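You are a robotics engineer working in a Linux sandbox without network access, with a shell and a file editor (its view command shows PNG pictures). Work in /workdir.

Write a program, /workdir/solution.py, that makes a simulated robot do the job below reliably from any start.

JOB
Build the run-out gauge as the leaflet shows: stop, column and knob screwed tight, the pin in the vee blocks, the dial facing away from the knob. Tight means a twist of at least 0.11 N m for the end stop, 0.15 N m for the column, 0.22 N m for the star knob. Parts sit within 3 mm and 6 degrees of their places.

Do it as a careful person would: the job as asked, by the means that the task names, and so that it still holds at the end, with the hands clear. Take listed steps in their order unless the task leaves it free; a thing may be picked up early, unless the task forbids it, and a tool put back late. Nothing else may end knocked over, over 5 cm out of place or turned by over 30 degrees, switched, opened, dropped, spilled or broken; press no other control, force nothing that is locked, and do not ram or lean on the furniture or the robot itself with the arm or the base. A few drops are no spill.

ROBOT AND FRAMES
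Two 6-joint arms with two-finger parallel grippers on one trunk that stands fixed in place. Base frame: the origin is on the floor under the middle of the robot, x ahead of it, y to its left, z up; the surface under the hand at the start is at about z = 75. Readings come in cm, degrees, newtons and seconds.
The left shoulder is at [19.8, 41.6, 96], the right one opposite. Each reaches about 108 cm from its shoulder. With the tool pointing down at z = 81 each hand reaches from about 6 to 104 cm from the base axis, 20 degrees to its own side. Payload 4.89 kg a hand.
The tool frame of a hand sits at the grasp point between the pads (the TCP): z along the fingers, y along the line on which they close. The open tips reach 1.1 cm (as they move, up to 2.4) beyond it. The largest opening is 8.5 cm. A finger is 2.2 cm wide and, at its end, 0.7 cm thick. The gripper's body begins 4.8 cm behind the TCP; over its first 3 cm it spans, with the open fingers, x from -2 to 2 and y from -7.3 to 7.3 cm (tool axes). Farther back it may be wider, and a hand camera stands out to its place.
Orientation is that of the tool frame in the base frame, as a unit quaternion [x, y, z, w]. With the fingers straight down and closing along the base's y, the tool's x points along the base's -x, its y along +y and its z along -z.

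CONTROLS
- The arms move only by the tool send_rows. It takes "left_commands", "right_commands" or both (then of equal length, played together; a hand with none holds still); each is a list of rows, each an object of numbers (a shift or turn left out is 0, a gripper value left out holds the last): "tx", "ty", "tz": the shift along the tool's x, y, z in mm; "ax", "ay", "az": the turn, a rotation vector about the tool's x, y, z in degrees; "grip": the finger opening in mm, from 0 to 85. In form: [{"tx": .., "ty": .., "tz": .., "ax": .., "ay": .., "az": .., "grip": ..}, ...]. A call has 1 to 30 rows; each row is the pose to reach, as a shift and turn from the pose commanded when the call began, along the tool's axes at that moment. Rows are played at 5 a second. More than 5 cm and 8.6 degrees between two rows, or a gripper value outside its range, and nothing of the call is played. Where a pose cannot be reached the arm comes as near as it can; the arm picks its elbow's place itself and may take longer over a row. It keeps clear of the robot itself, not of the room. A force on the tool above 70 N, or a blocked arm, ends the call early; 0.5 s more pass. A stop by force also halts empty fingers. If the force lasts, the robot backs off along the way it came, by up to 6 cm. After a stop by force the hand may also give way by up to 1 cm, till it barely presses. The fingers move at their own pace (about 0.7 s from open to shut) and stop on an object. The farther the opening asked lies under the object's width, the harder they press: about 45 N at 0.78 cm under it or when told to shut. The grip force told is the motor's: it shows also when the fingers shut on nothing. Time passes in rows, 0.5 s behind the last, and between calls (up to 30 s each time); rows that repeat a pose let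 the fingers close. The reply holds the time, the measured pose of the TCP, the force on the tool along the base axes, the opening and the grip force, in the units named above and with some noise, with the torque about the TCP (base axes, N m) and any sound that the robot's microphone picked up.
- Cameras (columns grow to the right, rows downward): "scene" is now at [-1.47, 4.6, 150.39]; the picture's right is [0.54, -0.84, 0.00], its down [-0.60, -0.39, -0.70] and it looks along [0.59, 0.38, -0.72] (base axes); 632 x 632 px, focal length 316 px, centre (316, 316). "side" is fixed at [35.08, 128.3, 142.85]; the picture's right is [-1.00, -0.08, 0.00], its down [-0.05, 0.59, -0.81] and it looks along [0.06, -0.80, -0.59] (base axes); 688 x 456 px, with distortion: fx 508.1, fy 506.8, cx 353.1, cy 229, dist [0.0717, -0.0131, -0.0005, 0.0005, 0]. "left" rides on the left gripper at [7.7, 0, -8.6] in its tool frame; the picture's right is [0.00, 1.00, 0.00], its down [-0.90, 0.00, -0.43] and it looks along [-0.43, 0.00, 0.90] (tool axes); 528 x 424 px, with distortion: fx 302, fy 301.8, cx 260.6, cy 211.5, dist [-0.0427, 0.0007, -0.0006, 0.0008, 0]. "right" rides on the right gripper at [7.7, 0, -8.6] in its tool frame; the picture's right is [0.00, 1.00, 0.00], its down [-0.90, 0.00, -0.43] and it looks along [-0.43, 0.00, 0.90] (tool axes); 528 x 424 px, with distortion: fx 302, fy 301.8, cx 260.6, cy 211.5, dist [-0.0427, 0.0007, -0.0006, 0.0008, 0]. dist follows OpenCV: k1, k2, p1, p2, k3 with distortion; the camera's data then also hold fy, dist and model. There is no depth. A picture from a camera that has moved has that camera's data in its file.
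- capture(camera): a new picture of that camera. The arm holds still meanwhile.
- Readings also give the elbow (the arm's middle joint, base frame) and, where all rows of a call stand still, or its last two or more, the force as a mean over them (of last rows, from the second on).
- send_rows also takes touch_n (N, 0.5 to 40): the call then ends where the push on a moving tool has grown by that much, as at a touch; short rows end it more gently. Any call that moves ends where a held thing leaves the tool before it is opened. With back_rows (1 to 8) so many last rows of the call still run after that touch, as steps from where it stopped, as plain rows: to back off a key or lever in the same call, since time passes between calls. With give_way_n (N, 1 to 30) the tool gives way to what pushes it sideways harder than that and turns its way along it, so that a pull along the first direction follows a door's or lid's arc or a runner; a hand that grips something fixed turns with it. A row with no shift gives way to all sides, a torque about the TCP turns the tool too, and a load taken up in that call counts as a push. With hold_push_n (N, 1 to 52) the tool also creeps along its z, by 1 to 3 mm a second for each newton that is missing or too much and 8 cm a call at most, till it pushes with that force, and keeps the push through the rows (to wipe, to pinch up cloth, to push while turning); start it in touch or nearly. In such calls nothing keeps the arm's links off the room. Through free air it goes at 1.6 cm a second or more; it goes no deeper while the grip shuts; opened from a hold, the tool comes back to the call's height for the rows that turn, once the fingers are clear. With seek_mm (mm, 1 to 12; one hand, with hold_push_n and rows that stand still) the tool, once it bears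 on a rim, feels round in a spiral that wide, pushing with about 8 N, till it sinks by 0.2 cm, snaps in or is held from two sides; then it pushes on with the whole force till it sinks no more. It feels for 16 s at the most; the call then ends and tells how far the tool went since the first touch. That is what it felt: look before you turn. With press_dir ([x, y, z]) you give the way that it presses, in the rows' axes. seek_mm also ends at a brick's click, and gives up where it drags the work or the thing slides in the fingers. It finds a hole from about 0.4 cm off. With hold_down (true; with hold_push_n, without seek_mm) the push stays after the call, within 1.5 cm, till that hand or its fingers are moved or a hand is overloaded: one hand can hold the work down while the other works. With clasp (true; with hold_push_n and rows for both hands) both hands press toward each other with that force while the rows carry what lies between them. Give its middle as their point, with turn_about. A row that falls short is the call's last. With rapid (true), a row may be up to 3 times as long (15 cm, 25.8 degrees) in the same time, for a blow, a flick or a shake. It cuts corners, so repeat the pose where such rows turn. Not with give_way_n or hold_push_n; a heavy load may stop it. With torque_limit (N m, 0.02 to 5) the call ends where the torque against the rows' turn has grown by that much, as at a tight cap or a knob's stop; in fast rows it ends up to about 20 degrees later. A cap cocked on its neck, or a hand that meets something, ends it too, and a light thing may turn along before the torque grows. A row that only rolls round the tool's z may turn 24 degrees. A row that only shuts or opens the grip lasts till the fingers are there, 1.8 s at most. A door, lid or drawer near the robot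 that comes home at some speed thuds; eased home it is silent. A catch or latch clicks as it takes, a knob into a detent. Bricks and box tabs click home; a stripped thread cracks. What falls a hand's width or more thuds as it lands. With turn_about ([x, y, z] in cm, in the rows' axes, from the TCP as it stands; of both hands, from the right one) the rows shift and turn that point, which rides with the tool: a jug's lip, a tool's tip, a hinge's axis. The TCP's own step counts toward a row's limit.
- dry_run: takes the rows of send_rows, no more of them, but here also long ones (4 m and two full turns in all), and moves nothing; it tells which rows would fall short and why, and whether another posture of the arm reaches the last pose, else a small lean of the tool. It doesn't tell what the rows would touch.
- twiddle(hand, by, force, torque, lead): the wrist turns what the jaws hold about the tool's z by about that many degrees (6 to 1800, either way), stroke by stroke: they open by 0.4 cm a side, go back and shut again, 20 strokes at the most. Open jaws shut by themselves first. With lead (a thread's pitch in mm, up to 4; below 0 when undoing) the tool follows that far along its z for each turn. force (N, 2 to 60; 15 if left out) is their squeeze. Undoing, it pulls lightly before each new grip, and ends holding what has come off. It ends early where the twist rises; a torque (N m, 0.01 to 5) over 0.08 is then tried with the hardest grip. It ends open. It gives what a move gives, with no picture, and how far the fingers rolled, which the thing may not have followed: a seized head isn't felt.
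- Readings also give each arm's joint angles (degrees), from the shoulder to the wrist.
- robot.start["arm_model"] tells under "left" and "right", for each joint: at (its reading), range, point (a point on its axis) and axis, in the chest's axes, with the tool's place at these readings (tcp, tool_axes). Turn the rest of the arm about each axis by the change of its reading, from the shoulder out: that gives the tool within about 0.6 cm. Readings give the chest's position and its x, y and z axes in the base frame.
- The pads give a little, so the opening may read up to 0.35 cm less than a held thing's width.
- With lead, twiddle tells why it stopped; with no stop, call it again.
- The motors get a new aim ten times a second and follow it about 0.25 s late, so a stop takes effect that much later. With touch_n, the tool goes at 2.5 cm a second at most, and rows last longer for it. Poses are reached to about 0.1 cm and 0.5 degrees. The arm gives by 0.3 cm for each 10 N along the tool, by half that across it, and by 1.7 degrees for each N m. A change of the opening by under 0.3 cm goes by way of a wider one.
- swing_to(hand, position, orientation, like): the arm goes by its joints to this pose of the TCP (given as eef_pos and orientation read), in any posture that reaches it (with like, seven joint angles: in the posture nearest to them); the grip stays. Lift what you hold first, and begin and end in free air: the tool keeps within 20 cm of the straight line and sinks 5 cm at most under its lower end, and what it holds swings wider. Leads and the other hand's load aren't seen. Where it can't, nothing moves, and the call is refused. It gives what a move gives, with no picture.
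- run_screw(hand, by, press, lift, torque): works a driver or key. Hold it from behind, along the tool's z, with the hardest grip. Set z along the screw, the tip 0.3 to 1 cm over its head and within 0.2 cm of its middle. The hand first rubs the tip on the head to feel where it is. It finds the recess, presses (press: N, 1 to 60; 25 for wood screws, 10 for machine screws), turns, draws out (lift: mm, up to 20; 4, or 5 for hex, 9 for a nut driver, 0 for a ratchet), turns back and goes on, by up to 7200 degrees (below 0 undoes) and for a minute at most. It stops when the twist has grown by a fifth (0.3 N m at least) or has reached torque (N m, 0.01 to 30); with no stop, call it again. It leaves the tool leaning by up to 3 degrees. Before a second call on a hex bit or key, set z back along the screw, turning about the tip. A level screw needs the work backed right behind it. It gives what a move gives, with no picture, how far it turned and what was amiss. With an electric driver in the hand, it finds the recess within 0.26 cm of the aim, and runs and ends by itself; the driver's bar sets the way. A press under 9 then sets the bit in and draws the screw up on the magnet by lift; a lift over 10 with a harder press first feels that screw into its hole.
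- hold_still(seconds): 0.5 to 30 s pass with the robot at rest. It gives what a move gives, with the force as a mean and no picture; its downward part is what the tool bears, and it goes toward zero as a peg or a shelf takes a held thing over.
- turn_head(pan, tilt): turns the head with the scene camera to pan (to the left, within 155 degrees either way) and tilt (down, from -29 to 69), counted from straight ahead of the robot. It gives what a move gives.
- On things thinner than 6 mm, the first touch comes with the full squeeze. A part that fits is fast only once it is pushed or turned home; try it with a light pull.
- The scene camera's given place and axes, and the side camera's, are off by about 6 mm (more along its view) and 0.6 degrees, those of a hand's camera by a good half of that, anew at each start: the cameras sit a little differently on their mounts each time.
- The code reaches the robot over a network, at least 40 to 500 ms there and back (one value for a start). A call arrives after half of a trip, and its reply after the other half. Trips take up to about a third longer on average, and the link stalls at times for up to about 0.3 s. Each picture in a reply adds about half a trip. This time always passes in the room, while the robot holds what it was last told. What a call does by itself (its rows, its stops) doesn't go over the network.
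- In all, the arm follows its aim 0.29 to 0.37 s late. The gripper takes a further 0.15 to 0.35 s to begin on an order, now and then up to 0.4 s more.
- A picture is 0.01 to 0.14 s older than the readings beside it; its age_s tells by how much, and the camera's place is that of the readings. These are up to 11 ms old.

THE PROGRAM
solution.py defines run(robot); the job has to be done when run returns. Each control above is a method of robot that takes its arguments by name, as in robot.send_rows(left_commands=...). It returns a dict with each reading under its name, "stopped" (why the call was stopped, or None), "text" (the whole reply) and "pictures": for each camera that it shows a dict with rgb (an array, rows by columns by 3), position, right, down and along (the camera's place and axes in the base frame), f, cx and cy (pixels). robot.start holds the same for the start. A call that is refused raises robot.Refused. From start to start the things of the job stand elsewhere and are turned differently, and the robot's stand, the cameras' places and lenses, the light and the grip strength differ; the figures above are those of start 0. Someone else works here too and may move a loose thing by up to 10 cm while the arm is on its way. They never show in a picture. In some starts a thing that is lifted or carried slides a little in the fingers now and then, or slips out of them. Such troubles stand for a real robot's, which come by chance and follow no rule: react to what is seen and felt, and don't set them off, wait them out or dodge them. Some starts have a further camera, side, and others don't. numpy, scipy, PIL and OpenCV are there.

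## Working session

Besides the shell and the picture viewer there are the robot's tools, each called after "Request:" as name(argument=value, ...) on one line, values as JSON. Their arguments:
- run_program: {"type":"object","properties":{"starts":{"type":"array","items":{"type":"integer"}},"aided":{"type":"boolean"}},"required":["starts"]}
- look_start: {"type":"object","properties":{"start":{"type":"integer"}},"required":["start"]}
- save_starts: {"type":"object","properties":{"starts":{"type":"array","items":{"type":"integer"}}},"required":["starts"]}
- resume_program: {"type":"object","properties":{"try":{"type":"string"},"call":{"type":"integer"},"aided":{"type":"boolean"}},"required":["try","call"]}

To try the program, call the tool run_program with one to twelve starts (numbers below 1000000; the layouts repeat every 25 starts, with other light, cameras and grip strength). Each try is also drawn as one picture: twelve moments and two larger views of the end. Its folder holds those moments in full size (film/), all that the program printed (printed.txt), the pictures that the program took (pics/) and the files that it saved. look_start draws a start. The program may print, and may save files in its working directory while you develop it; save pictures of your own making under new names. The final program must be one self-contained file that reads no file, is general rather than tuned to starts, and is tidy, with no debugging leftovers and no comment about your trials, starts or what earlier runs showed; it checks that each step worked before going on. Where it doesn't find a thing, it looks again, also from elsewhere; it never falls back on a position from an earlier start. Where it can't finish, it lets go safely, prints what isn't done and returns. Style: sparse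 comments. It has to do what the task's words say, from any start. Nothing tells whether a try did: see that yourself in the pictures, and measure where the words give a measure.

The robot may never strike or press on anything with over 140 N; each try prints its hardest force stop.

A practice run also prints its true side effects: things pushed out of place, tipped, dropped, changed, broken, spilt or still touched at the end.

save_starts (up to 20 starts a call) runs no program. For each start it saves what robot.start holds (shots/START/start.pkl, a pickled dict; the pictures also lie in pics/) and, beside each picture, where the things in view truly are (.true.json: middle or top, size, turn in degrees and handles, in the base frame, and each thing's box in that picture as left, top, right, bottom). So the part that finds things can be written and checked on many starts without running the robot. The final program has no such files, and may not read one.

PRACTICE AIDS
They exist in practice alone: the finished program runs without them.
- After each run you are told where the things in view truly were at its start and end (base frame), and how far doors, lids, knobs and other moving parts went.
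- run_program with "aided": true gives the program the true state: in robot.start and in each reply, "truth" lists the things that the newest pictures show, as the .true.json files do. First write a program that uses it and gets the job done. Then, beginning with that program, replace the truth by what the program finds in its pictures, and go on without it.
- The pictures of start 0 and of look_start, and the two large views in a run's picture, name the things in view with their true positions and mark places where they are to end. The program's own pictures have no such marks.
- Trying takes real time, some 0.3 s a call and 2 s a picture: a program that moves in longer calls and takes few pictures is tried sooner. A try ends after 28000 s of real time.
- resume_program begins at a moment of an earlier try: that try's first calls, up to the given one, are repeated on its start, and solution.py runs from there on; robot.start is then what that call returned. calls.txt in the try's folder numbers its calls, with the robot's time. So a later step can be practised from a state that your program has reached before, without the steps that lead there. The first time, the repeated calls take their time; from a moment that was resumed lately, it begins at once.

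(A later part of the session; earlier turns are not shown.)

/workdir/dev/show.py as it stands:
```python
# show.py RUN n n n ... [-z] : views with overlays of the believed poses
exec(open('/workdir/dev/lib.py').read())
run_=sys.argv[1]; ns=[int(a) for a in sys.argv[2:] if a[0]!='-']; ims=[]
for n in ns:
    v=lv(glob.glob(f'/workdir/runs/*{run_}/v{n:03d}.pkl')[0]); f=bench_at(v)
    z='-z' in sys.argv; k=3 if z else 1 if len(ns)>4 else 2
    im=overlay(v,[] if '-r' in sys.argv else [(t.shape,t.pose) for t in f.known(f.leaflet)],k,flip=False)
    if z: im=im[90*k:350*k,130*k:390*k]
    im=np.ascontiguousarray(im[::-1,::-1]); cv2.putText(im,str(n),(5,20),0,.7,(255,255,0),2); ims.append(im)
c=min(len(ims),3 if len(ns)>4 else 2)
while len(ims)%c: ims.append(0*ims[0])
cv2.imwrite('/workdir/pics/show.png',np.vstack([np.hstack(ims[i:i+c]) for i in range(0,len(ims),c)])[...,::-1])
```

```bash
cd /workdir && awk '/INJECTED drop setting pin/{f=1} f' runs/021_start8/log.txt | cut -c1-210 | head -70
```

```text
 251    794 >>> INJECTED drop setting pin (57.85 46.91 86.95 y99.1 t166.0)
 251    794 >>> With the setting pin: the held thing left the tool.
 255    803   view 48 left (57.29 45.20 91.16 y-135.4 t177.5)
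 258    808   view 49 left (57.16 47.00 91.22 y144.8 t177.6)
 258    808   sweep setting pin [48, 49] ['0.38 (63.38 42.08 75.60 y109.0 t90.0)', '0.37 (63.36 42.14 75.60 y-71.1 t90.0)', '0.21 (61.25 41.33 78.10 y-86.5 t90.0)']
 258    808   over_seat setting pin 0.03 (58.44 46.02 80.60 y94.1 t90.0)
 258    808   inspect setting pin [58.26 46.14 85.75] True (63.38 42.08 75.60 y109.0 t90.0)
 258    808   stroke left tilt 15 (63.61 42.08 77.45 y-0.0 t165.0) -> (63.38 50.08 75.60 y109.0 t90.0)
 262    847   view 50 left (61.95 42.01 84.31 y-0.1 t164.6)
 262    847   nearby setting pin r 1.2 score 0.47 0.47 (63.38 42.08 75.60 y109.0 t90.0) -> (63.65 42.14 75.60 y-69.7 t90.0) TRUE c[63.7, 42.1, 75.6] z[74.8, 76.4] y19 t90 d[-0.05  0.04  0.  ]
 262    847   stroke left tilt 0 (64.58 40.56 77.54 y150.0 t180.0) -> (63.65 50.14 75.60 y110.3 t90.0)
 266    886   view 51 left (64.42 40.58 84.47 y150.3 t179.6)
 266    886   nearby setting pin r 1.2 score 0.28 0.28 (63.65 42.14 75.60 y110.3 t90.0) -> (63.75 42.18 75.60 y109.3 t90.0) TRUE c[63.7, 42.1, 75.6] z[74.8, 76.4] y19 t90 d[0.05 0.08 0.  ]
 266    886   nearby setting pin r 3.662214450449026 score 0.28 0.28 (63.65 42.14 75.60 y110.3 t90.0) -> (63.75 42.18 75.60 y109.3 t90.0) TRUE c[63.7, 42.1, 75.6] z[74.8, 76.4] y19 t90 d[0.05 0.08 0.  ]
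 266    886 >>> With the setting pin: it is no longer where it was.
 269    893   view 52 left (64.20 42.74 87.71 y-139.9 t172.3)
 272    898   view 53 left (63.98 41.51 87.63 y140.1 t172.4)
 272    898   sweep setting pin [52, 53] ['0.29 (59.59 39.37 78.10 y3.1 t90.0)', '0.18 (63.73 42.19 75.60 y109.3 t90.0)', '0.18 (63.72 42.19 75.60 y-70.7 t90.0)']
 272    898   inspect setting pin [63.65 42.14 75.6 ] True (59.59 39.37 78.10 y3.1 t90.0)
 272    898   stroke left tilt 0 (61.55 39.51 80.45 y180.0 t180.0) -> (55.59 32.44 78.10 y3.1 t90.0)
 275    932   view 54 left (61.63 39.60 87.64 y179.9 t179.9)
 275    932   nearby setting pin r 1.2 score 0.25 0.25 (59.59 39.37 78.10 y3.1 t90.0) -> (59.41 39.37 78.10 y-177.0 t90.0) TRUE c[63.7, 42.1, 75.6] z[74.8, 76.4] y19 t90 d[-4.29 -2.73  2.5 ]
 275    932   nearby setting pin r 3.662214450449026 score 0.26 0.26 (59.59 39.37 78.10 y3.1 t90.0) -> (62.56 41.48 78.10 y-85.5 t90.0) TRUE c[63.7, 42.1, 75.6] z[74.8, 76.4] y19 t90 d[-1.14 -0.62  2.5 ]
 275    932 >>> With the setting pin: it is no longer where it was.
 278    938   view 55 left (58.80 38.49 90.12 y-143.2 t177.3)
 281    943   view 56 left (58.77 40.00 90.16 y137.3 t177.7)
 281    943   sweep setting pin [55, 56] ['0.35 (63.29 41.84 75.60 y103.5 t90.0)', '0.31 (63.36 42.14 75.60 y-70.9 t90.0)', '0.18 (59.13 45.49 78.10 y2.8 t90.0)']
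 281    943   inspect setting pin [59.59 39.37 78.1 ] True (63.29 41.84 75.60 y-76.5 t90.0)
 281    943   stroke left tilt 15 (63.54 41.84 77.45 y-0.0 t165.0) -> (63.29 49.84 75.60 y-76.5 t90.0)
 285    982   view 57 left (61.84 41.91 84.30 y-0.4 t164.7)
 285    982   nearby setting pin r 1.2 score 0.44 0.44 (63.29 41.84 75.60 y-76.5 t90.0) -> (63.69 42.15 75.60 y-69.9 t90.0) TRUE c[63.7, 42.1, 75.6] z[74.8, 76.4] y19 t90 d[-0.01  0.05  0.  ]
 285    982   stroke left tilt 0 (64.61 40.56 77.54 y150.0 t180.0) -> (63.69 50.15 75.60 y110.1 t90.0)
 289   1021   view 58 left (64.57 40.56 84.53 y150.3 t179.8)
 289   1021   nearby setting pin r 1.2 score 0.27 0.27 (63.69 42.15 75.60 y110.1 t90.0) -> (63.76 42.08 75.60 y109.1 t90.0) TRUE c[63.7, 42.1, 75.6] z[74.8, 76.4] y19 t90 d[ 0.06 -0.02  0.  ]
 289   1021   nearby setting pin r 3.662214450449026 score 0.27 0.27 (63.69 42.15 75.60 y110.1 t90.0) -> (63.76 42.08 75.60 y109.2 t90.0) TRUE c[63.7, 42.1, 75.6] z[74.8, 76.4] y19 t90 d[ 0.06 -0.02  0.  ]
 289   1021 >>> With the setting pin: it is no longer where it was.
 292   1028   view 59 left (62.89 41.33 87.63 y-140.0 t177.6)
 295   1033   view 60 left (62.93 43.05 87.65 y140.2 t177.4)
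 295   1033   sweep setting pin [59, 60] ['0.16 (63.39 41.81 75.60 y-71.1 t90.0)', '0.16 (63.73 42.20 75.60 y109.2 t90.0)']
 295   1033   inspect setting pin [63.69 42.15 75.6 ] False (63.69 42.15 75.60 y110.1 t90.0)
 298   1039   view 61 left (56.13 37.68 94.29 y174.7 t174.7)
 298   1039   sweep setting pin [61] ['0.40 (61.64 41.90 78.10 y115.7 t90.0)', '0.40 (61.63 41.91 78.10 y-64.5 t90.0)', '0.16 (63.38 42.12 75.60 y108.9 t90.0)']
 301   1046   view 62 left (60.93 40.81 90.32 y-140.2 t177.8)
 304   1051   view 63 left (60.73 42.52 90.25 y139.9 t177.2)
 304   1051   sweep setting pin [62, 63] ['0.27 (60.73 50.55 78.10 y-87.2 t90.0)', '0.21 (63.36 42.04 75.60 y109.1 t90.0)', '0.21 (63.36 42.06 75.60 y-70.9 t90.0)']
 304   1051   inspect setting pin [61.64 41.9  78.1 ] True (60.73 50.55 78.10 y-87.2 t90.0)
 304   1051   plan left grip 0 tilt 15 (60.72 50.79 80.37 y92.8 t165.0) seat (58.37 46.01 80.60 y93.1 t90.0)
 307   1058   view 64 left (60.77 48.99 87.10 y92.8 t165.1)
 307   1058   nearby setting pin r 1.2 score 0.36 0.36 (60.73 50.55 78.10 y-87.2 t90.0) -> (61.05 51.01 78.10 y-85.9 t90.0) TRUE c[63.7, 42.1, 75.6] z[74.8, 76.4] y19 t90 d[-2.65  8.91  2.5 ]
 307   1058   nearby setting pin r 3.662214450449026 score 0.36 0.36 (60.73 50.55 78.10 y-87.2 t90.0) -> (61.05 51.01 78.10 y-85.8 t90.0) TRUE c[63.7, 42.1, 75.6] z[74.8, 76.4] y19 t90 d[-2.65  8.91  2.5 ]
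 307   1058   plan left grip 0 tilt 15 (61.03 51.24 80.37 y94.1 t165.0) seat (58.37 46.01 80.60 y93.1 t90.0)
 309   1064     send_rows {'touch_n': 8} |  | pos [61.1, 51.04, 80.85] F [0.0, -0.2, 0.1] M [0.01, -0.01, 0.0] gap 2.6
 315   1073 >>> With the setting pin: the fingers shut on nothing.
 318   1080   view 65 left (60.33 50.30 90.24 y-130.5 t177.5)
 321   1086   view 66 left (60.02 51.75 90.13 y149.6 t177.5)
 321   1086   sweep setting pin [65, 66] ['0.14 (63.32 42.06 75.60 y-71.0 t90.0)']
 321   1086   inspect setting pin [61.05 51.01 78.1 ] False (61.05 51.01 78.10 y-85.9 t90.0)
 324   1092   view 67 left (53.84 52.34 96.92 y-167.9 t174.5)
 324   1092   sweep setting pin [67] ['0.11 (63.34 42.31 75.60 y-70.6 t90.0)', '0.10 (63.34 42.33 75.60 y109.0 t90.0)']
 327   1100   view 68 left (70.01 63.89 91.95 y100.2 t154.5)
 327   1100   sweep setting pin [68] ['0.27 (53.49 40.68 78.10 y2.7 t90.0)', '0.11 (63.68 42.54 75.60 y-64.5 t90.0)']
 330   1109   view 69 left (52.33 40.06 90.26 y-141.6 t177.4)
 333   1114   view 70 left (52.52 41.62 90.06 y138.5 t177.2)
 333   1114   sweep setting pin [69, 70] ['0.17 (63.52 41.82 75.60 y108.2 t90.0)', '0.17 (63.52 41.85 75.60 y-72.0 t90.0)']
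 333   1114   inspect setting pin [53.49 40.68 78.1 ] False (61.05 51.01 78.10 y-85.9 t90.0)
 333   1114   sweep setting pin [68] ['0.11 (63.68 42.54 75.60 y-64.5 t90.0)']
 336   1123   view 71 left (49.97 44.81 97.00 y-176.6 t174.4)
 336   1123   sweep setting pin [71] ['0.13 (57.16 27.39 75.60 y163.0 t90.0)', '0.12 (57.12 26.38 75.60 y-165.2 t90.0)']
 339   1129   view 72 left (34.03 49.08 94.55 y-165.2 t174.9)
 339   1129   sweep setting pin [72] ['0.13 (56.82 25.12 75.60 y53.1 t90.0)']
```

```bash
cd /workdir && awk '/INJECTED drop column/{f=1} f' runs/021_start23/log.txt | cut -c1-210 | head -60; cat dev/debug.py | head -60; cat dev/stress.py
```

```text
 123    355 >>> INJECTED drop column (43.48 44.86 85.18 y-144.3 t179.8)
 123    355 >>> With the column: the held thing left the tool.
 124    358     send_rows {} | row 6 (left): the held thing left the tool | pos [49.94, 40.95, 88.17] F [0.3, 0.5, 0.0] M [0.0, -0.03, 0.0] gap 0.0
 124    358 >>> Setting down the column: stopped in row 6 (left hand): the held thing left the tool; the commanded pose is now the measured one.
 128    363   view 28 left (48.98 40.29 90.22 y-140.8 t177.5)
 131    367   view 29 left (49.30 41.93 90.19 y138.7 t177.8)
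 131    367   sweep column [28, 29] ['0.35 (44.77 42.90 77.50 y-13.9 t0.0)', '0.33 (44.77 42.91 77.50 y46.0 t0.0)', '0.18 (51.36 32.94 76.20 y-106.3 t90.0)']
 131    367   inspect column [49.94 40.95 88.17] True (44.77 42.90 77.50 y-13.9 t0.0)
 131    367   plan left grip 0 tilt 0 (44.77 42.90 81.49 y136.1 t180.0) seat (43.52 44.89 77.46 y50.5 t0.0)
 134    377   view 30 left (44.80 43.02 90.28 y135.9 t179.6)
 134    377   nearby column r 1.2 score 0.49 0.49 (44.77 42.90 77.50 y-13.9 t0.0) -> (44.85 42.90 77.50 y47.0 t0.0) TRUE c[44.8, 42.9, 82.1] z[78.0, 86.3] y46 t0 d[ 0.05  0.   -0.45]
 134    377   plan left grip 0 tilt 0 (44.85 42.90 81.49 y137.0 t180.0) seat (43.52 44.89 77.46 y110.5 t0.0)
 136    382     send_rows {'touch_n': 8} |  | pos [44.96, 42.78, 81.9] F [0.1, 0.7, 1.1] M [-0.02, 0.02, 0.01] gap 3.86
 142    390   took column gap 2.39 F [ 0.7  0.3 -0.2] grip 33.7
 146    396   view 31 left (43.78 44.41 85.27 y-159.8 t178.9)
 146    396 >>> With the column: it is no longer held right.
 147    398     send_rows {} | row 8 (left): the held thing left the tool | pos [49.91, 41.39, 88.97] F [-1.3, -0.5, 0.2] M [0.01, -0.03, 0.01] gap 0.0
 147    398 >>> Setting down the column: stopped in row 8 (left hand): the held thing left the tool; the commanded pose is now the measured one.
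 151    404   view 32 left (49.08 40.55 90.28 y-140.7 t177.6)
 154    408   view 33 left (49.22 42.18 90.21 y139.2 t177.2)
 154    408   sweep column [32, 33] ['0.35 (43.86 44.46 77.50 y66.7 t0.0)', '0.35 (43.86 44.46 77.50 y6.3 t0.0)', '0.15 (43.82 43.70 78.70 y-94.2 t90.0)']
 154    408   inspect column [49.91 41.39 88.97] True (43.86 44.46 77.50 y66.7 t0.0)
 154    408   plan left grip 0 tilt 0 (43.86 44.46 81.49 y156.7 t180.0) seat (43.52 44.89 77.46 y110.5 t0.0)
 157    417   view 34 left (43.78 44.48 90.22 y156.6 t179.7)
 157    417   nearby column r 1.2 score 0.52 0.52 (43.86 44.46 77.50 y66.7 t0.0) -> (43.95 44.46 77.50 y69.0 t0.0) TRUE c[43.9, 44.4, 82.1] z[78.0, 86.3] y69 t0 d[ 0.05  0.06 -0.45]
 157    417   plan left grip 0 tilt 0 (43.95 44.46 81.49 y159.0 t180.0) seat (43.52 44.89 77.46 y110.5 t0.0)
 159    423     send_rows {'touch_n': 8} |  | pos [43.97, 44.5, 81.92] F [0.4, -0.9, -0.4] M [0.02, -0.02, 0.05] gap 3.78
 161    426   took column gap 2.42 F [-1.4 -1.7  1.1] grip 33.7
 165    431   view 35 left (43.74 44.47 85.19 y-159.6 t179.2)
 165    431 >>> With the column: it is no longer held right.
 166    434     send_rows {} | row 8 (left): the held thing left the tool | pos [49.37, 41.62, 89.1] F [-1.0, 0.1, 0.7] M [-0.03, -0.11, 0.0] gap 0.01
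 166    434 >>> Setting down the column: stopped in row 8 (left hand): the held thing left the tool; the commanded pose is now the measured one.
 170    439   view 36 left (48.34 40.91 90.22 y-140.5 t177.7)
 173    443   view 37 left (48.48 42.49 90.18 y139.6 t177.7)
 173    443   sweep column [36, 37] ['0.32 (43.55 44.42 77.50 y68.0 t0.0)', '0.31 (43.53 44.66 77.50 y9.1 t0.0)', '0.13 (47.76 34.39 78.70 y-123.7 t90.0)']
 173    443   inspect column [49.37 41.62 89.1 ] True (43.55 44.42 77.50 y68.0 t0.0)
 173    443   plan left grip 0 tilt 0 (43.55 44.42 81.49 y158.0 t180.0) seat (43.52 44.89 77.46 y110.5 t0.0)
 176    452   view 38 left (43.41 44.50 90.39 y157.7 t179.7)
 176    452   nearby column r 1.2 score 0.53 0.53 (43.55 44.42 77.50 y68.0 t0.0) -> (43.62 44.44 77.50 y70.1 t0.0) TRUE c[43.6, 44.4, 82.1] z[78.0, 86.3] y69 t0 d[ 0.02  0.04 -0.45]
 176    452   plan left grip 0 tilt 0 (43.62 44.44 81.49 y160.1 t180.0) seat (43.52 44.89 77.46 y110.5 t0.0)
 178    457     send_rows {'touch_n': 8} |  | pos [43.69, 44.41, 81.91] F [0.6, -1.3, 0.1] M [-0.02, 0.06, -0.02] gap 3.85
 180    460   took column gap 2.41 F [-0.4 -2.6 -0.9] grip 34.4
 184    465   view 39 left (43.63 44.54 85.95 y-159.5 t179.1)
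 184    465 >>> With the column: it is no longer held right.
 185    467     send_rows {} | row 5 (left): the held thing left the tool | pos [47.81, 42.61, 89.06] F [0.1, -0.1, -0.3] M [0.0, 0.0, 0.0] gap 0.0
 185    467 >>> Setting down the column: stopped in row 5 (left hand): the held thing left the tool; the commanded pose is now the measured one.
 189    472   view 40 left (46.92 41.84 90.20 y-139.1 t177.4)
 192    477   view 41 left (46.86 43.42 90.20 y141.4 t177.5)
 192    477   sweep column [40, 41] ['0.33 (44.38 43.46 77.50 y29.1 t0.0)', '0.14 (40.58 51.64 77.50 y51.4 t0.0)', '0.11 (43.73 42.08 78.70 y-114.0 t90.0)']
 192    477   inspect column [47.81 42.61 89.06] True (44.38 43.46 77.50 y29.1 t0.0)
 192    477   plan left grip 0 tilt 0 (44.38 43.46 81.49 y179.1 t180.0) seat (43.52 44.89 77.46 y50.5 t0.0)
 195    486   view 42 left (44.45 43.44 90.29 y178.9 t179.7)
 195    486   nearby column r 1.2 score 0.59 0.59 (44.38 43.46 77.50 y29.1 t0.0) -> (44.46 43.52 77.50 y92.0 t0.0) TRUE c[44.4, 43.4, 82.1] z[78.0, 86.3] y92 t0 d[ 0.06  0.12 -0.45]
 195    486   plan left grip 0 tilt 0 (44.46 43.52 81.49 y-178.0 t180.0) seat (43.52 44.89 77.46 y110.5 t0.0)
 197    491     send_rows {'touch_n': 8} |  | pos [44.33, 43.54, 82.01] F [-0.1, -0.4, -0.8] M [0.0, 0.01, -0.04] gap 3.77
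 200    495   took column gap 2.40 F [ 0.  -2.3  0.3] grip 33.6
 204    500   view 43 left (43.70 44.37 85.21 y-159.5 t179.6)
 204    500 >>> With the column: it is no longer held right.
 205    502     send_rows {} | row 8 (left): the held thing left the tool | pos [49.16, 41.66, 89.13] F [-1.6, 0.3, 1.3] M [0.01, -0.12, -0.02] gap 0.0
 205    502 >>> Setting down the column: stopped in row 8 (left hand): the held thing left the tool; the commanded pose is now the measured one.
# ---- development logging
import pickle, time, traceback
np.set_printoptions(suppress=True, precision=2, linewidth=200)
_log = open('log.txt', 'w'); _S = {'n': 0, 'rig': None, 'f': None, 'calls': 0, 'cpu': time.process_time()}
def log(*a):
    t = _S['rig'].now.get('t', 0) if _S['rig'] else 0
    print('%4d %6.0f' % (_S['calls'], t), *a, file=_log, flush=True)
def _p(T):
    return None if T is None else '(%.2f %.2f %.2f y%.1f t%.1f)' % (*T[:3, 3], heading(T[:3, 0]), angle_between(T[:3, 2], Z))
def _wrap(cls, name, before=None, after=None):
    old = getattr(cls, name)
    def new(self, *a, **k):
        c = before(self, *a, **k) if before else None
        r = old(self, *a, **k)
        if after: after(self, c, r, *a, **k)
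        return r
    setattr(cls, name, new)
def _truth(name, near):
    L = [t for t in _S.get('truth', []) if t['name'].endswith(name)]
    if not L or near is None: return ''
    t = min(L, key=lambda t: norm(np.subtract(t['centre'], near)))
    return 'TRUE c%s z%s y%.0f t%.0f d%s' % (t['centre'], t['foot_top_z'], t['yaw'], t['tilt'], near - t['centre'])
def _call(self, c, r, control, **k):
    _S['rig'] = self; _S['calls'] += 1
    if control == 'capture': _S['truth'] = r.get('truth', [])
    opts = {a: (np.round(b, 2).tolist() if a == 'press_dir' else b) for a, b in k.items() if 'commands' not in a}
    if r.get('stopped') or control == 'twiddle' or any(a in k for a in ('touch_n', 'seek_mm', 'torque_limit', 'hold_push_n')):
        s = k.get('hand') or ('left' if 'left_commands' in k else 'right')
        log('   ', control, opts, '|', (r.get('stopped') or '').split('; the comm')[0].replace('the force on the tool changed by as much as was asked', 'TOUCH').replace(' hand)', ')').replace('stopped in ', ''), '| pos', r[s + '_eef_pos'], 'F', r[s + '_ft_force'], 'M', r[s + '_moment'], 'gap', r[s + '_finger_gap'])
        if control == 'twiddle' or 'seek_mm' in k: log('      TEXT', ' '.join(l for l in r['text'].split('\n') if not l.startswith(('left_', 'right_', 'chest', 'head', 't:', 'truth', 'stopped', 'left joints', 'right joints')))[:300])
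    elif 'sound' in r.get('text', '').lower() or 'thud' in r.get('text', '').lower():
        log('    SOUND', [l for l in r['text'].split('\n') if 'ound' in l or 'thud' in l][:2])
_wrap(Rig, 'call', None, _call)
_wrap(View, '__init__', lambda s, picture, tool=None, gap=None, *a: _S.update(picture=picture, gap=gap))
def _look(self, c, v, hand):
    _S['n'] += 1; v.n = _S['n']
    pic = dict(_S['picture']); pic['rgb'] = cv2.imencode('.png', pic['rgb'])[1]
    pickle.dump((pic, v.tool, _S['gap'], hand.mount, [(t.name, t.pose, getattr(t, 'fitted', 0)) for t in [self.base, self.holder, self.leaflet] + self.parts],
                 _S.get('truth'), v.table, hand.side, hand.part and hand.part.name, self.edges), open('v%03d.pkl' % v.n, 'wb'))
    log('  view', v.n, hand.side, _p(v.tool))
_wrap(Bench, 'look', None, _look)
def _near(self, c, r, thing, views, radius, rest=None):
    sc, T = r
    log('  nearby', thing.name, 'r', radius, 'score %.2f %.2f' % (sc, 0 if T is None else rate(self.sights(views, thing), thing.shape, thing.tint, T, least_seen=.15)[0]), _p(c), '->', _p(T), _truth(thing.name, None if T is None else apply(T, thing.shape.centre)))
_wrap(Finder, 'nearby', lambda s, t, *a: t.pose, _near)
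_wrap(Finder, 'sweep', None, lambda s, c, r, thing, views, *a: log('  sweep', thing.name, [getattr(v, 'n', 0) for v in views], ['%.2f %s' % (a, _p(b)) for a, b in sorted(r, key=lambda f: -f[0])[:3]]))
_wrap(Finder, 'over_seat', None, lambda s, c, r, thing, views: log('  over_seat', thing.name, '%.2f' % r[0], _p(r[1])))
_wrap(Finder, 'inspect', None, lambda s, c, r, thing, point, rests: log('  inspect', thing.name, point, bool(r), _p(thing.pose)))
_wrap(Fitter, 'check_base', None, lambda s, c, r, hand, view: log('  base score %.2f' % rate(s.sights([view], s.base), BASE, 'green', s.base.pose, least_seen=.05)[0], 'exposure %.2f' % exposure(s.sights([view], s.base), BASE, s.base.pose), r))
_wrap(Finder, 'calibrate', None, lambda s, c, r, hand, *a: log('CAL', hand.side, len(r), hand.mount[:3, 3], rotvec(hand.mount[:3, :3]), _p(s.base.pose)))
_wrap(Finder, 'survey', None, lambda s, c, r: [log('FOUND', t.name, _p(t.pose)) for t in [s.base, s.holder, s.leaflet] + s.parts])
_wrap(Finder, 'move_base', lambda s, T: log('  base', _p(s.base.pose), '->', _p(T)))
_wrap(Fitter, 'fit_part', lambda s, p: log('==== PART', p.name, _p(p.pose), 'seat', _p(s.seat_of(p)), 'cpu %.0f' % (time.process_time() - _S['cpu'])))
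def _choose(s, c, r, part):
    pl = r[0]
    log('  plan', pl.hand.side, 'grip', [g is pl.grip for g in part.grips + [part.foot]].index(True), 'tilt %.0f' % angle_between(pl.pick[:3, 2], -Z), _p(pl.pick), 'seat' if r[1] else 'STOPOVER', _p(pl.target))
_wrap(Planner, 'choose', None, _choose)
_wrap(Fitter, 'take', None, lambda s, c, r, part, plan: log('  took', part.name, 'gap %.2f' % plan.hand.gap, 'F', plan.hand.reading('ft_force'), 'grip', plan.hand.reading('gripper_force')))
def _load(s, c, r, hand, view, *a):
    d = inv(c) @ hand.grasp
# dev only: lets carried parts fall now and then
import random
_dropped = set()
_drive = Bench.drive
def _drive_drop(self, hand, way, opening=None):
    part = hand.part
    if part and part.name not in _dropped and len(_dropped) < 4 and random.random() < .27:
        poses = [T for stretch in way for T in paced(stretch, 2.4, 6) + [stretch[-1]]]
        if len(poses) > 7:
            _dropped.add(part.name)
            k = random.randrange(1, len(poses) - 2)
            part_ = poses[:k + 5]
            first = max(0, len(part_) - 20)
            if first: hand.follow(part_[:first])
            start, rows = hand.pose, []
            for j, T in enumerate(part_[first:], first):
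                step = inv(start) @ T
                row = dict(zip(('tx', 'ty', 'tz', 'ax', 'ay', 'az'), np.r_[step[:3, 3] * 10, rotvec(step[:3, :3])].tolist()))
                rows.append(dict(row, grip=float(hand.gap * 10 + 10)) if j >= k else row)
            hand.send(rows)
            hand.set_opening(0)
            log('>>> INJECTED drop', part.name, _p(poses[k]))
            raise Trouble('the held thing left the tool')
    return _drive(self, hand, way, opening)
Bench.drive = _drive_drop
```

```bash
cd /workdir && cp -r src /tmp/src_021 && python3 dev/show.py 021_start8 50 51 54 64 && cat src/p2*.py | sed -n 150,365p
```

```text
        """Takes the table's colour from these spots on it."""
        points = spots[self.shows(spots, self.depths(things))]
        if len(points) > 20:
            self.table = np.median(self.rgb.reshape(-1, 3)[self.pixel(self.project(points))], axis=0)
            self.cache = {}

    def tint(self, name):
        """For each pixel, how well it suits a colour, in percent."""
        if name not in self.cache:
            logs = np.log((cv2.GaussianBlur(self.rgb, (0, 0), .8) + 6) / (self.table + 6))
            self.cache[name] = (100 * TINTS[name](*cv2.split(logs))).astype(np.int8).ravel()
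        return self.cache[name]

    def response(self, spread):
        """For each edge direction and pixel, how surely such an edge lies within the spread, in percent."""
        spread = min((0, 1, 2, 3, 5, 8), key=lambda s: abs(s - spread))
        if spread not in self.cache:
            rgb = self.rgb / np.float32(self.table.mean())
            gx, gy = cv2.Sobel(rgb, -1, 1, 0, scale=1 / 8), cv2.Sobel(rgb, -1, 0, 1, scale=1 / 8)
            xx, xy, yy = [(a * b).mean(2) for a, b in ((gx, gx), (gx, gy), (gy, gy))]
            size = np.sqrt(xx + yy)
            crest = ramp(size / (cv2.dilate(size, np.ones((3, 3))) + 1e-6), .6, .9) * ramp(size, .008, .05)
            normal = np.arctan2(2 * xy, xx - yy) / 2
            maps = []
            for k in range(BINS):
                edge = crest * ramp(abs(np.cos(normal - k * np.pi / BINS)), .8, .97)
                near = cv2.dilate(edge, cv2.getStructuringElement(cv2.MORPH_ELLIPSE, (2 * spread + 1,) * 2))
                near = cv2.GaussianBlur(near, (0, 0), .5 + .3 * spread)
                maps.append((100 * near - 60 * cv2.blur(near, (21 + 6 * spread,) * 2)).round().astype(np.int8).ravel())
            self.cache[spread] = np.array(maps)
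        return self.cache[spread]

    def trace(self, shape, T, i):
        """Pixels and normals of edge samples."""
        points = apply(T, shape.points[i])
        uv = self.project(points)
        along = unit(self.project(points + .02 * shape.tangents[i] @ T[:3, :3].T) - uv)
        return uv, np.c_[-along[:, 1], along[:, 0]]

    def outline(self, shape, T, depths):
        i = shape.edges(apply(inv(T), self.eye))
        i = i[self.shows(apply(T, shape.points[i]), depths)]
        return (i, *self.trace(shape, T, i))

    def snap(self, uv, normals, reach):
        """Offset and strength of the likeliest edge along each normal."""
        d = np.arange(-reach - 1, reach + 1.01, .5)
        q = (uv[:, None] + normals[:, None] * d[:, None]).astype(np.float32)
        profile = cv2.remap(self.rgb, q[..., 0], q[..., 1], cv2.INTER_LINEAR)
        slope = norm(profile[:, 2:] - profile[:, :-2], axis=2)
        d, middle, rows = d[2:-2], slope[:, 1:-1], np.arange(len(uv))
        peak = (middle >= slope[:, :-2]) & (middle >= slope[:, 2:])
        j = (peak * np.sqrt(middle) * np.exp(-.85 * (d / reach) ** 2)).argmax(1)
        a, b, c = slope[rows, j], slope[rows, j + 1], slope[rows, j + 2]
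        return d[j] + (.25 * (a - c) / np.minimum(a - 2 * b + c, -1e-3)).clip(-.5, .5), peak[rows, j] * ramp(b, 2, 16)

    def roughness(self, T, radius, z):
        """How much the brightness changes along a cylinder about this height, on the side that faces the camera."""
        facing = heading(apply(inv(T), self.eye))
        rim = np.array([rot(Z, facing + a) @ X for a in range(-60, 61, 8)]) * radius
        uv = self.project(apply(T, rim[:, None] + np.outer(z + np.arange(-.35, .36, .07), Z))).astype(np.float32)
        if not self.free.ravel()[self.pixel(uv)].all():
            return np.nan
        shade = np.log(cv2.remap(self.rgb, uv[..., 0], uv[..., 1], cv2.INTER_LINEAR).mean(2) + 25)
        return ((shade[:, 4:] - 2 * shade[:, 2:-2] + shade[:, :-4]) ** 2).mean()

    def match(self, shape, tint, T, shifts, slack, depths):
        """For each shift of the pose: the share of its edges in view, and how well edges, colour and ground agree."""
        i, beside = shape.sketch(apply(inv(T), self.eye))
        normals = self.trace(shape, T, i)[1]
        bins = np.round(np.arctan2(normals[:, 1], normals[:, 0]) / np.pi * BINS).astype(int) % BINS
        h = ((apply(T, np.r_[shape.points[i], shape.inner, beside]) - self.eye) @ self.matrix).astype(np.float32)
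        h = h + (shifts @ self.matrix).astype(np.float32)[:, None]
        pixel = self.pixel(h[..., :2] / np.maximum(h[..., 2:], .5))
        n, m = len(i), len(i) + len(shape.inner)
        seen, ground = h[:, :m, 2] < depths[pixel[:, :m]] + .15, (depths[pixel[:, m:]] > 500) & (T[2, 3] < TABLE + 5)
        edges = self.response(slack * self.scale(T[:3, 3]))[bins, pixel[:, :n]] * seen[:, :n] * np.float32(.01)
        mean = edges.sum(1) / (seen[:, :n].sum(1) + 1)
        facing = np.cos((bins[:, None] - np.arange(BINS)) * np.pi / BINS) ** 6
        weakest = ((edges @ facing + mean[:, None]) / (seen[:, :n] @ facing + 1)).min(1)
        colour = (self.tint(tint)[pixel[:, n:m]] * seen[:, n:]).sum(1) / 100 / (seen[:, n:].sum(1) + .5)
        bare = ((self.tint('table')[pixel[:, m:]] * ground).sum(1) / 100 + 3) / (ground.sum(1) + 3)
        share = seen[:, :n].mean(1)
        return share, ((mean + weakest) / 2).clip(0) * ramp(colour, -.1, .6) * ramp(bare, -.1, .75) * ramp(share, -1.5, .9)


def rate(sights, shape, tint, T, shifts=np.zeros((1, 3)), slack=.05, least_seen=.45):
    """How well a shape at this pose, and at its shifts, explains the views; sights are (view, depths)."""
    total, weight = np.zeros(len(shifts)), np.zeros(len(shifts))
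    centre = apply(T, shape.centre)
    for view, depths in sights:
        uv, scale = view.project(centre), view.scale(centre)
        if (abs(uv - view.K[:2, 2]) < view.K[:2, 2] + (shape.radius + 3) * scale).all():
            share, score = view.match(shape, tint, T, shifts, slack, depths)
            share = share ** 2 * min(1, scale * shape.radius / 16)
            total, weight = total + share * score, weight + share
    return total / np.maximum(weight, least_seen)


def exposure(sights, shape, T):
    """The largest share of a shape's edges that one of the views would show."""
    return max((view.match(shape, 'table', T, np.zeros((1, 3)), .05, depths)[0][0] for view, depths in sights), default=0)


def promising(sights, shape, tint, rest, spots):
    """The spots over which the views show the right colour, with edges all round."""
    middle = spots + apply(rest, shape.centre) * Z
    votes, shown = np.zeros(len(spots)), np.zeros(len(spots))
    for view, depths in sights:
        seen = view.shows(middle, depths)
        if seen.any():
            size = int(np.clip(view.scale(middle[seen].mean(0)) * min(shape.radius, 3), 3, 41))
            likely = cv2.blur(ramp(view.tint(tint), 40, 70).reshape(view.height, -1).astype(np.float32), (size, size))
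            if shape.radius < 8:
                for edges in view.response(1).reshape(BINS // 2, 2, view.height, -1) > 40:
                    likely *= cv2.dilate(edges.any(0).astype(np.uint8), np.ones((2 * size + 3,) * 2))
            votes += seen * ramp(likely.ravel()[view.pixel(view.project(middle))], .1, .3)
            shown += seen
    return spots[votes > .6 * shown]


def scan(sights, shape, tint, rests, spots, step, keep):
    """The best few poses among these rest poses, centred over these spots."""
    tiles, found = np.unique(spots[:, :2] // max(5, step * 12), axis=0, return_inverse=True)[1].ravel(), []
    for k in np.unique(tiles):
        tile = spots[tiles == k]
        centre = tile.mean(0)
        clearest = sorted(sights, key=lambda s: -s[0].shows(tile + Z, s[1]).mean() * s[0].scale(centre))[:3]
        for rest in rests:
            T = shifted(rest, centre - apply(rest, shape.centre) * [1, 1, 0])
            scores = rate(clearest if shape.radius < 8 else sights, shape, tint, T, tile - centre, step * .6)
            found.append((scores.max(), shifted(T, tile[scores.argmax()] - centre)))
    best = []
    for score, T in sorted(found, key=lambda f: -f[0]):
        if score > .05 and len(best) < keep and all(distance(T, B) > 3 * step or turn_between(T, B) > 40 for B in best):
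            best.append(T)
    return best


def fit(scene, sigma, reaches=(6, 4, 3, 2, 2)):
    """Least-squares match of edges. scene(x) lists (view, depths, shape, pose); sigma bounds each unknown."""
    sigma = np.array(sigma, float)
    x = np.zeros(len(sigma))
    for reach in reaches:
        samples = []
        for k, (view, depths, shape, T) in enumerate(scene(x)):
            i, uv, normals = view.outline(shape, T, depths)
            if len(i):
                offset, strength = view.snap(uv, normals, reach)
                samples.append((k, i, uv + normals * offset[:, None], normals, strength * shape.shares(i, apply(inv(T), view.eye))))
        if not samples:
            break

        def misfit(x):
            items = scene(x)
            return np.concatenate([((items[k][0].project(apply(items[k][3], items[k][2].points[i])) - edge) * normals).sum(1)
                                   for k, i, edge, normals, _ in samples])

        strength, start = np.concatenate([s[4] for s in samples]), misfit(x)
        J = np.array([(misfit(x + e * 1e-3) - start) / 1e-3 for e in np.eye(len(x))]).T
        change = 0 * x
        for k in range(6):
            w = strength / (1 + ((start + J @ change) / max(.5, reach * .6 ** (k + 1))) ** 2)
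            change = np.linalg.solve(J.T @ (J * w[:, None]) + np.diag(sigma ** -2), -J.T @ (w * start) - x / sigma ** 2)
        x = x + change
    return x


def refine(sights, shape, T, reaches=(4, 3, 2, 2), sigma=(1, 1, 10)):
    """The pose shifted and turned on its support, to suit the views."""
    centre = apply(T, shape.centre)

    def moved(x):
        return about(centre, slide(*x)) @ T

    return moved(fit(lambda x: [(view, depths, shape, moved(x)) for view, depths in sights], sigma, reaches))


def sharpen(sights, shape, tint, T, step, swing):
    """The best of a fine grid of poses round this one, refined."""
    centre, shifts = apply(T, shape.centre), disc((0, 0), step, step / 4.01) * [1, 1, 0]
    poses = [about(centre, spin(a)) @ T for a in np.linspace(-swing, swing, 7 if swing else 1)]
    scores = np.array([rate(sights, shape, tint, P, shifts, step / 6) for P in poses])
    k, j = np.unravel_index(scores.argmax(), scores.shape)
    return refine(sights, shape, shifted(poses[k], shifts[j]), (3, 2, 2))


def search(sights, shape, tint, rests, spots, step, keep=6):
    """Likely poses as (score, pose)."""
    swing = .8 * turn_between(*rests[:2]) if len(rests) > 1 else 0
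    poses = [sharpen(sights, shape, tint, T, step, swing) for T in scan(sights, shape, tint, rests, spots, step, keep)]
    return [(rate(sights, shape, tint, T)[0], T) for T in poses]


def table_edge(sights, origin, outward, distances):
    """The nearest long straight edge at the table's height, as (normal, offset), or None."""
    lines = []
    for turn in range(-21, 22):
        normal = rot(Z, turn) @ outward
        along = np.cross(Z, normal)
        points = origin + distances[:, None, None] * normal + np.arange(-33, 34, 1.5)[:, None] * along
        total, count = 0, 12
        for view, depths in sights:
            uv = view.project(points)
            du, dv = np.moveaxis(view.project(points + .1 * along) - uv, -1, 0)
            bins = np.round(np.arctan2(du, -dv) / np.pi * BINS).astype(int) % BINS
            seen = view.shows(points, depths)
            total = total + (view.response(2)[bins, view.pixel(uv)] * seen).sum(1) / 100
            count = count + seen.sum(1)
        lines += [(score, d, normal) for score, d in zip(total / count, distances)]
    best = max(line[0] for line in lines)
    if best < .2:
        return None
    nearest = min(d for score, d, _ in lines if score > .7 * best)
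    _, d, normal = max((line for line in lines if line[1] < nearest + 1), key=lambda line: line[0])
    return normal, origin @ normal + d
```

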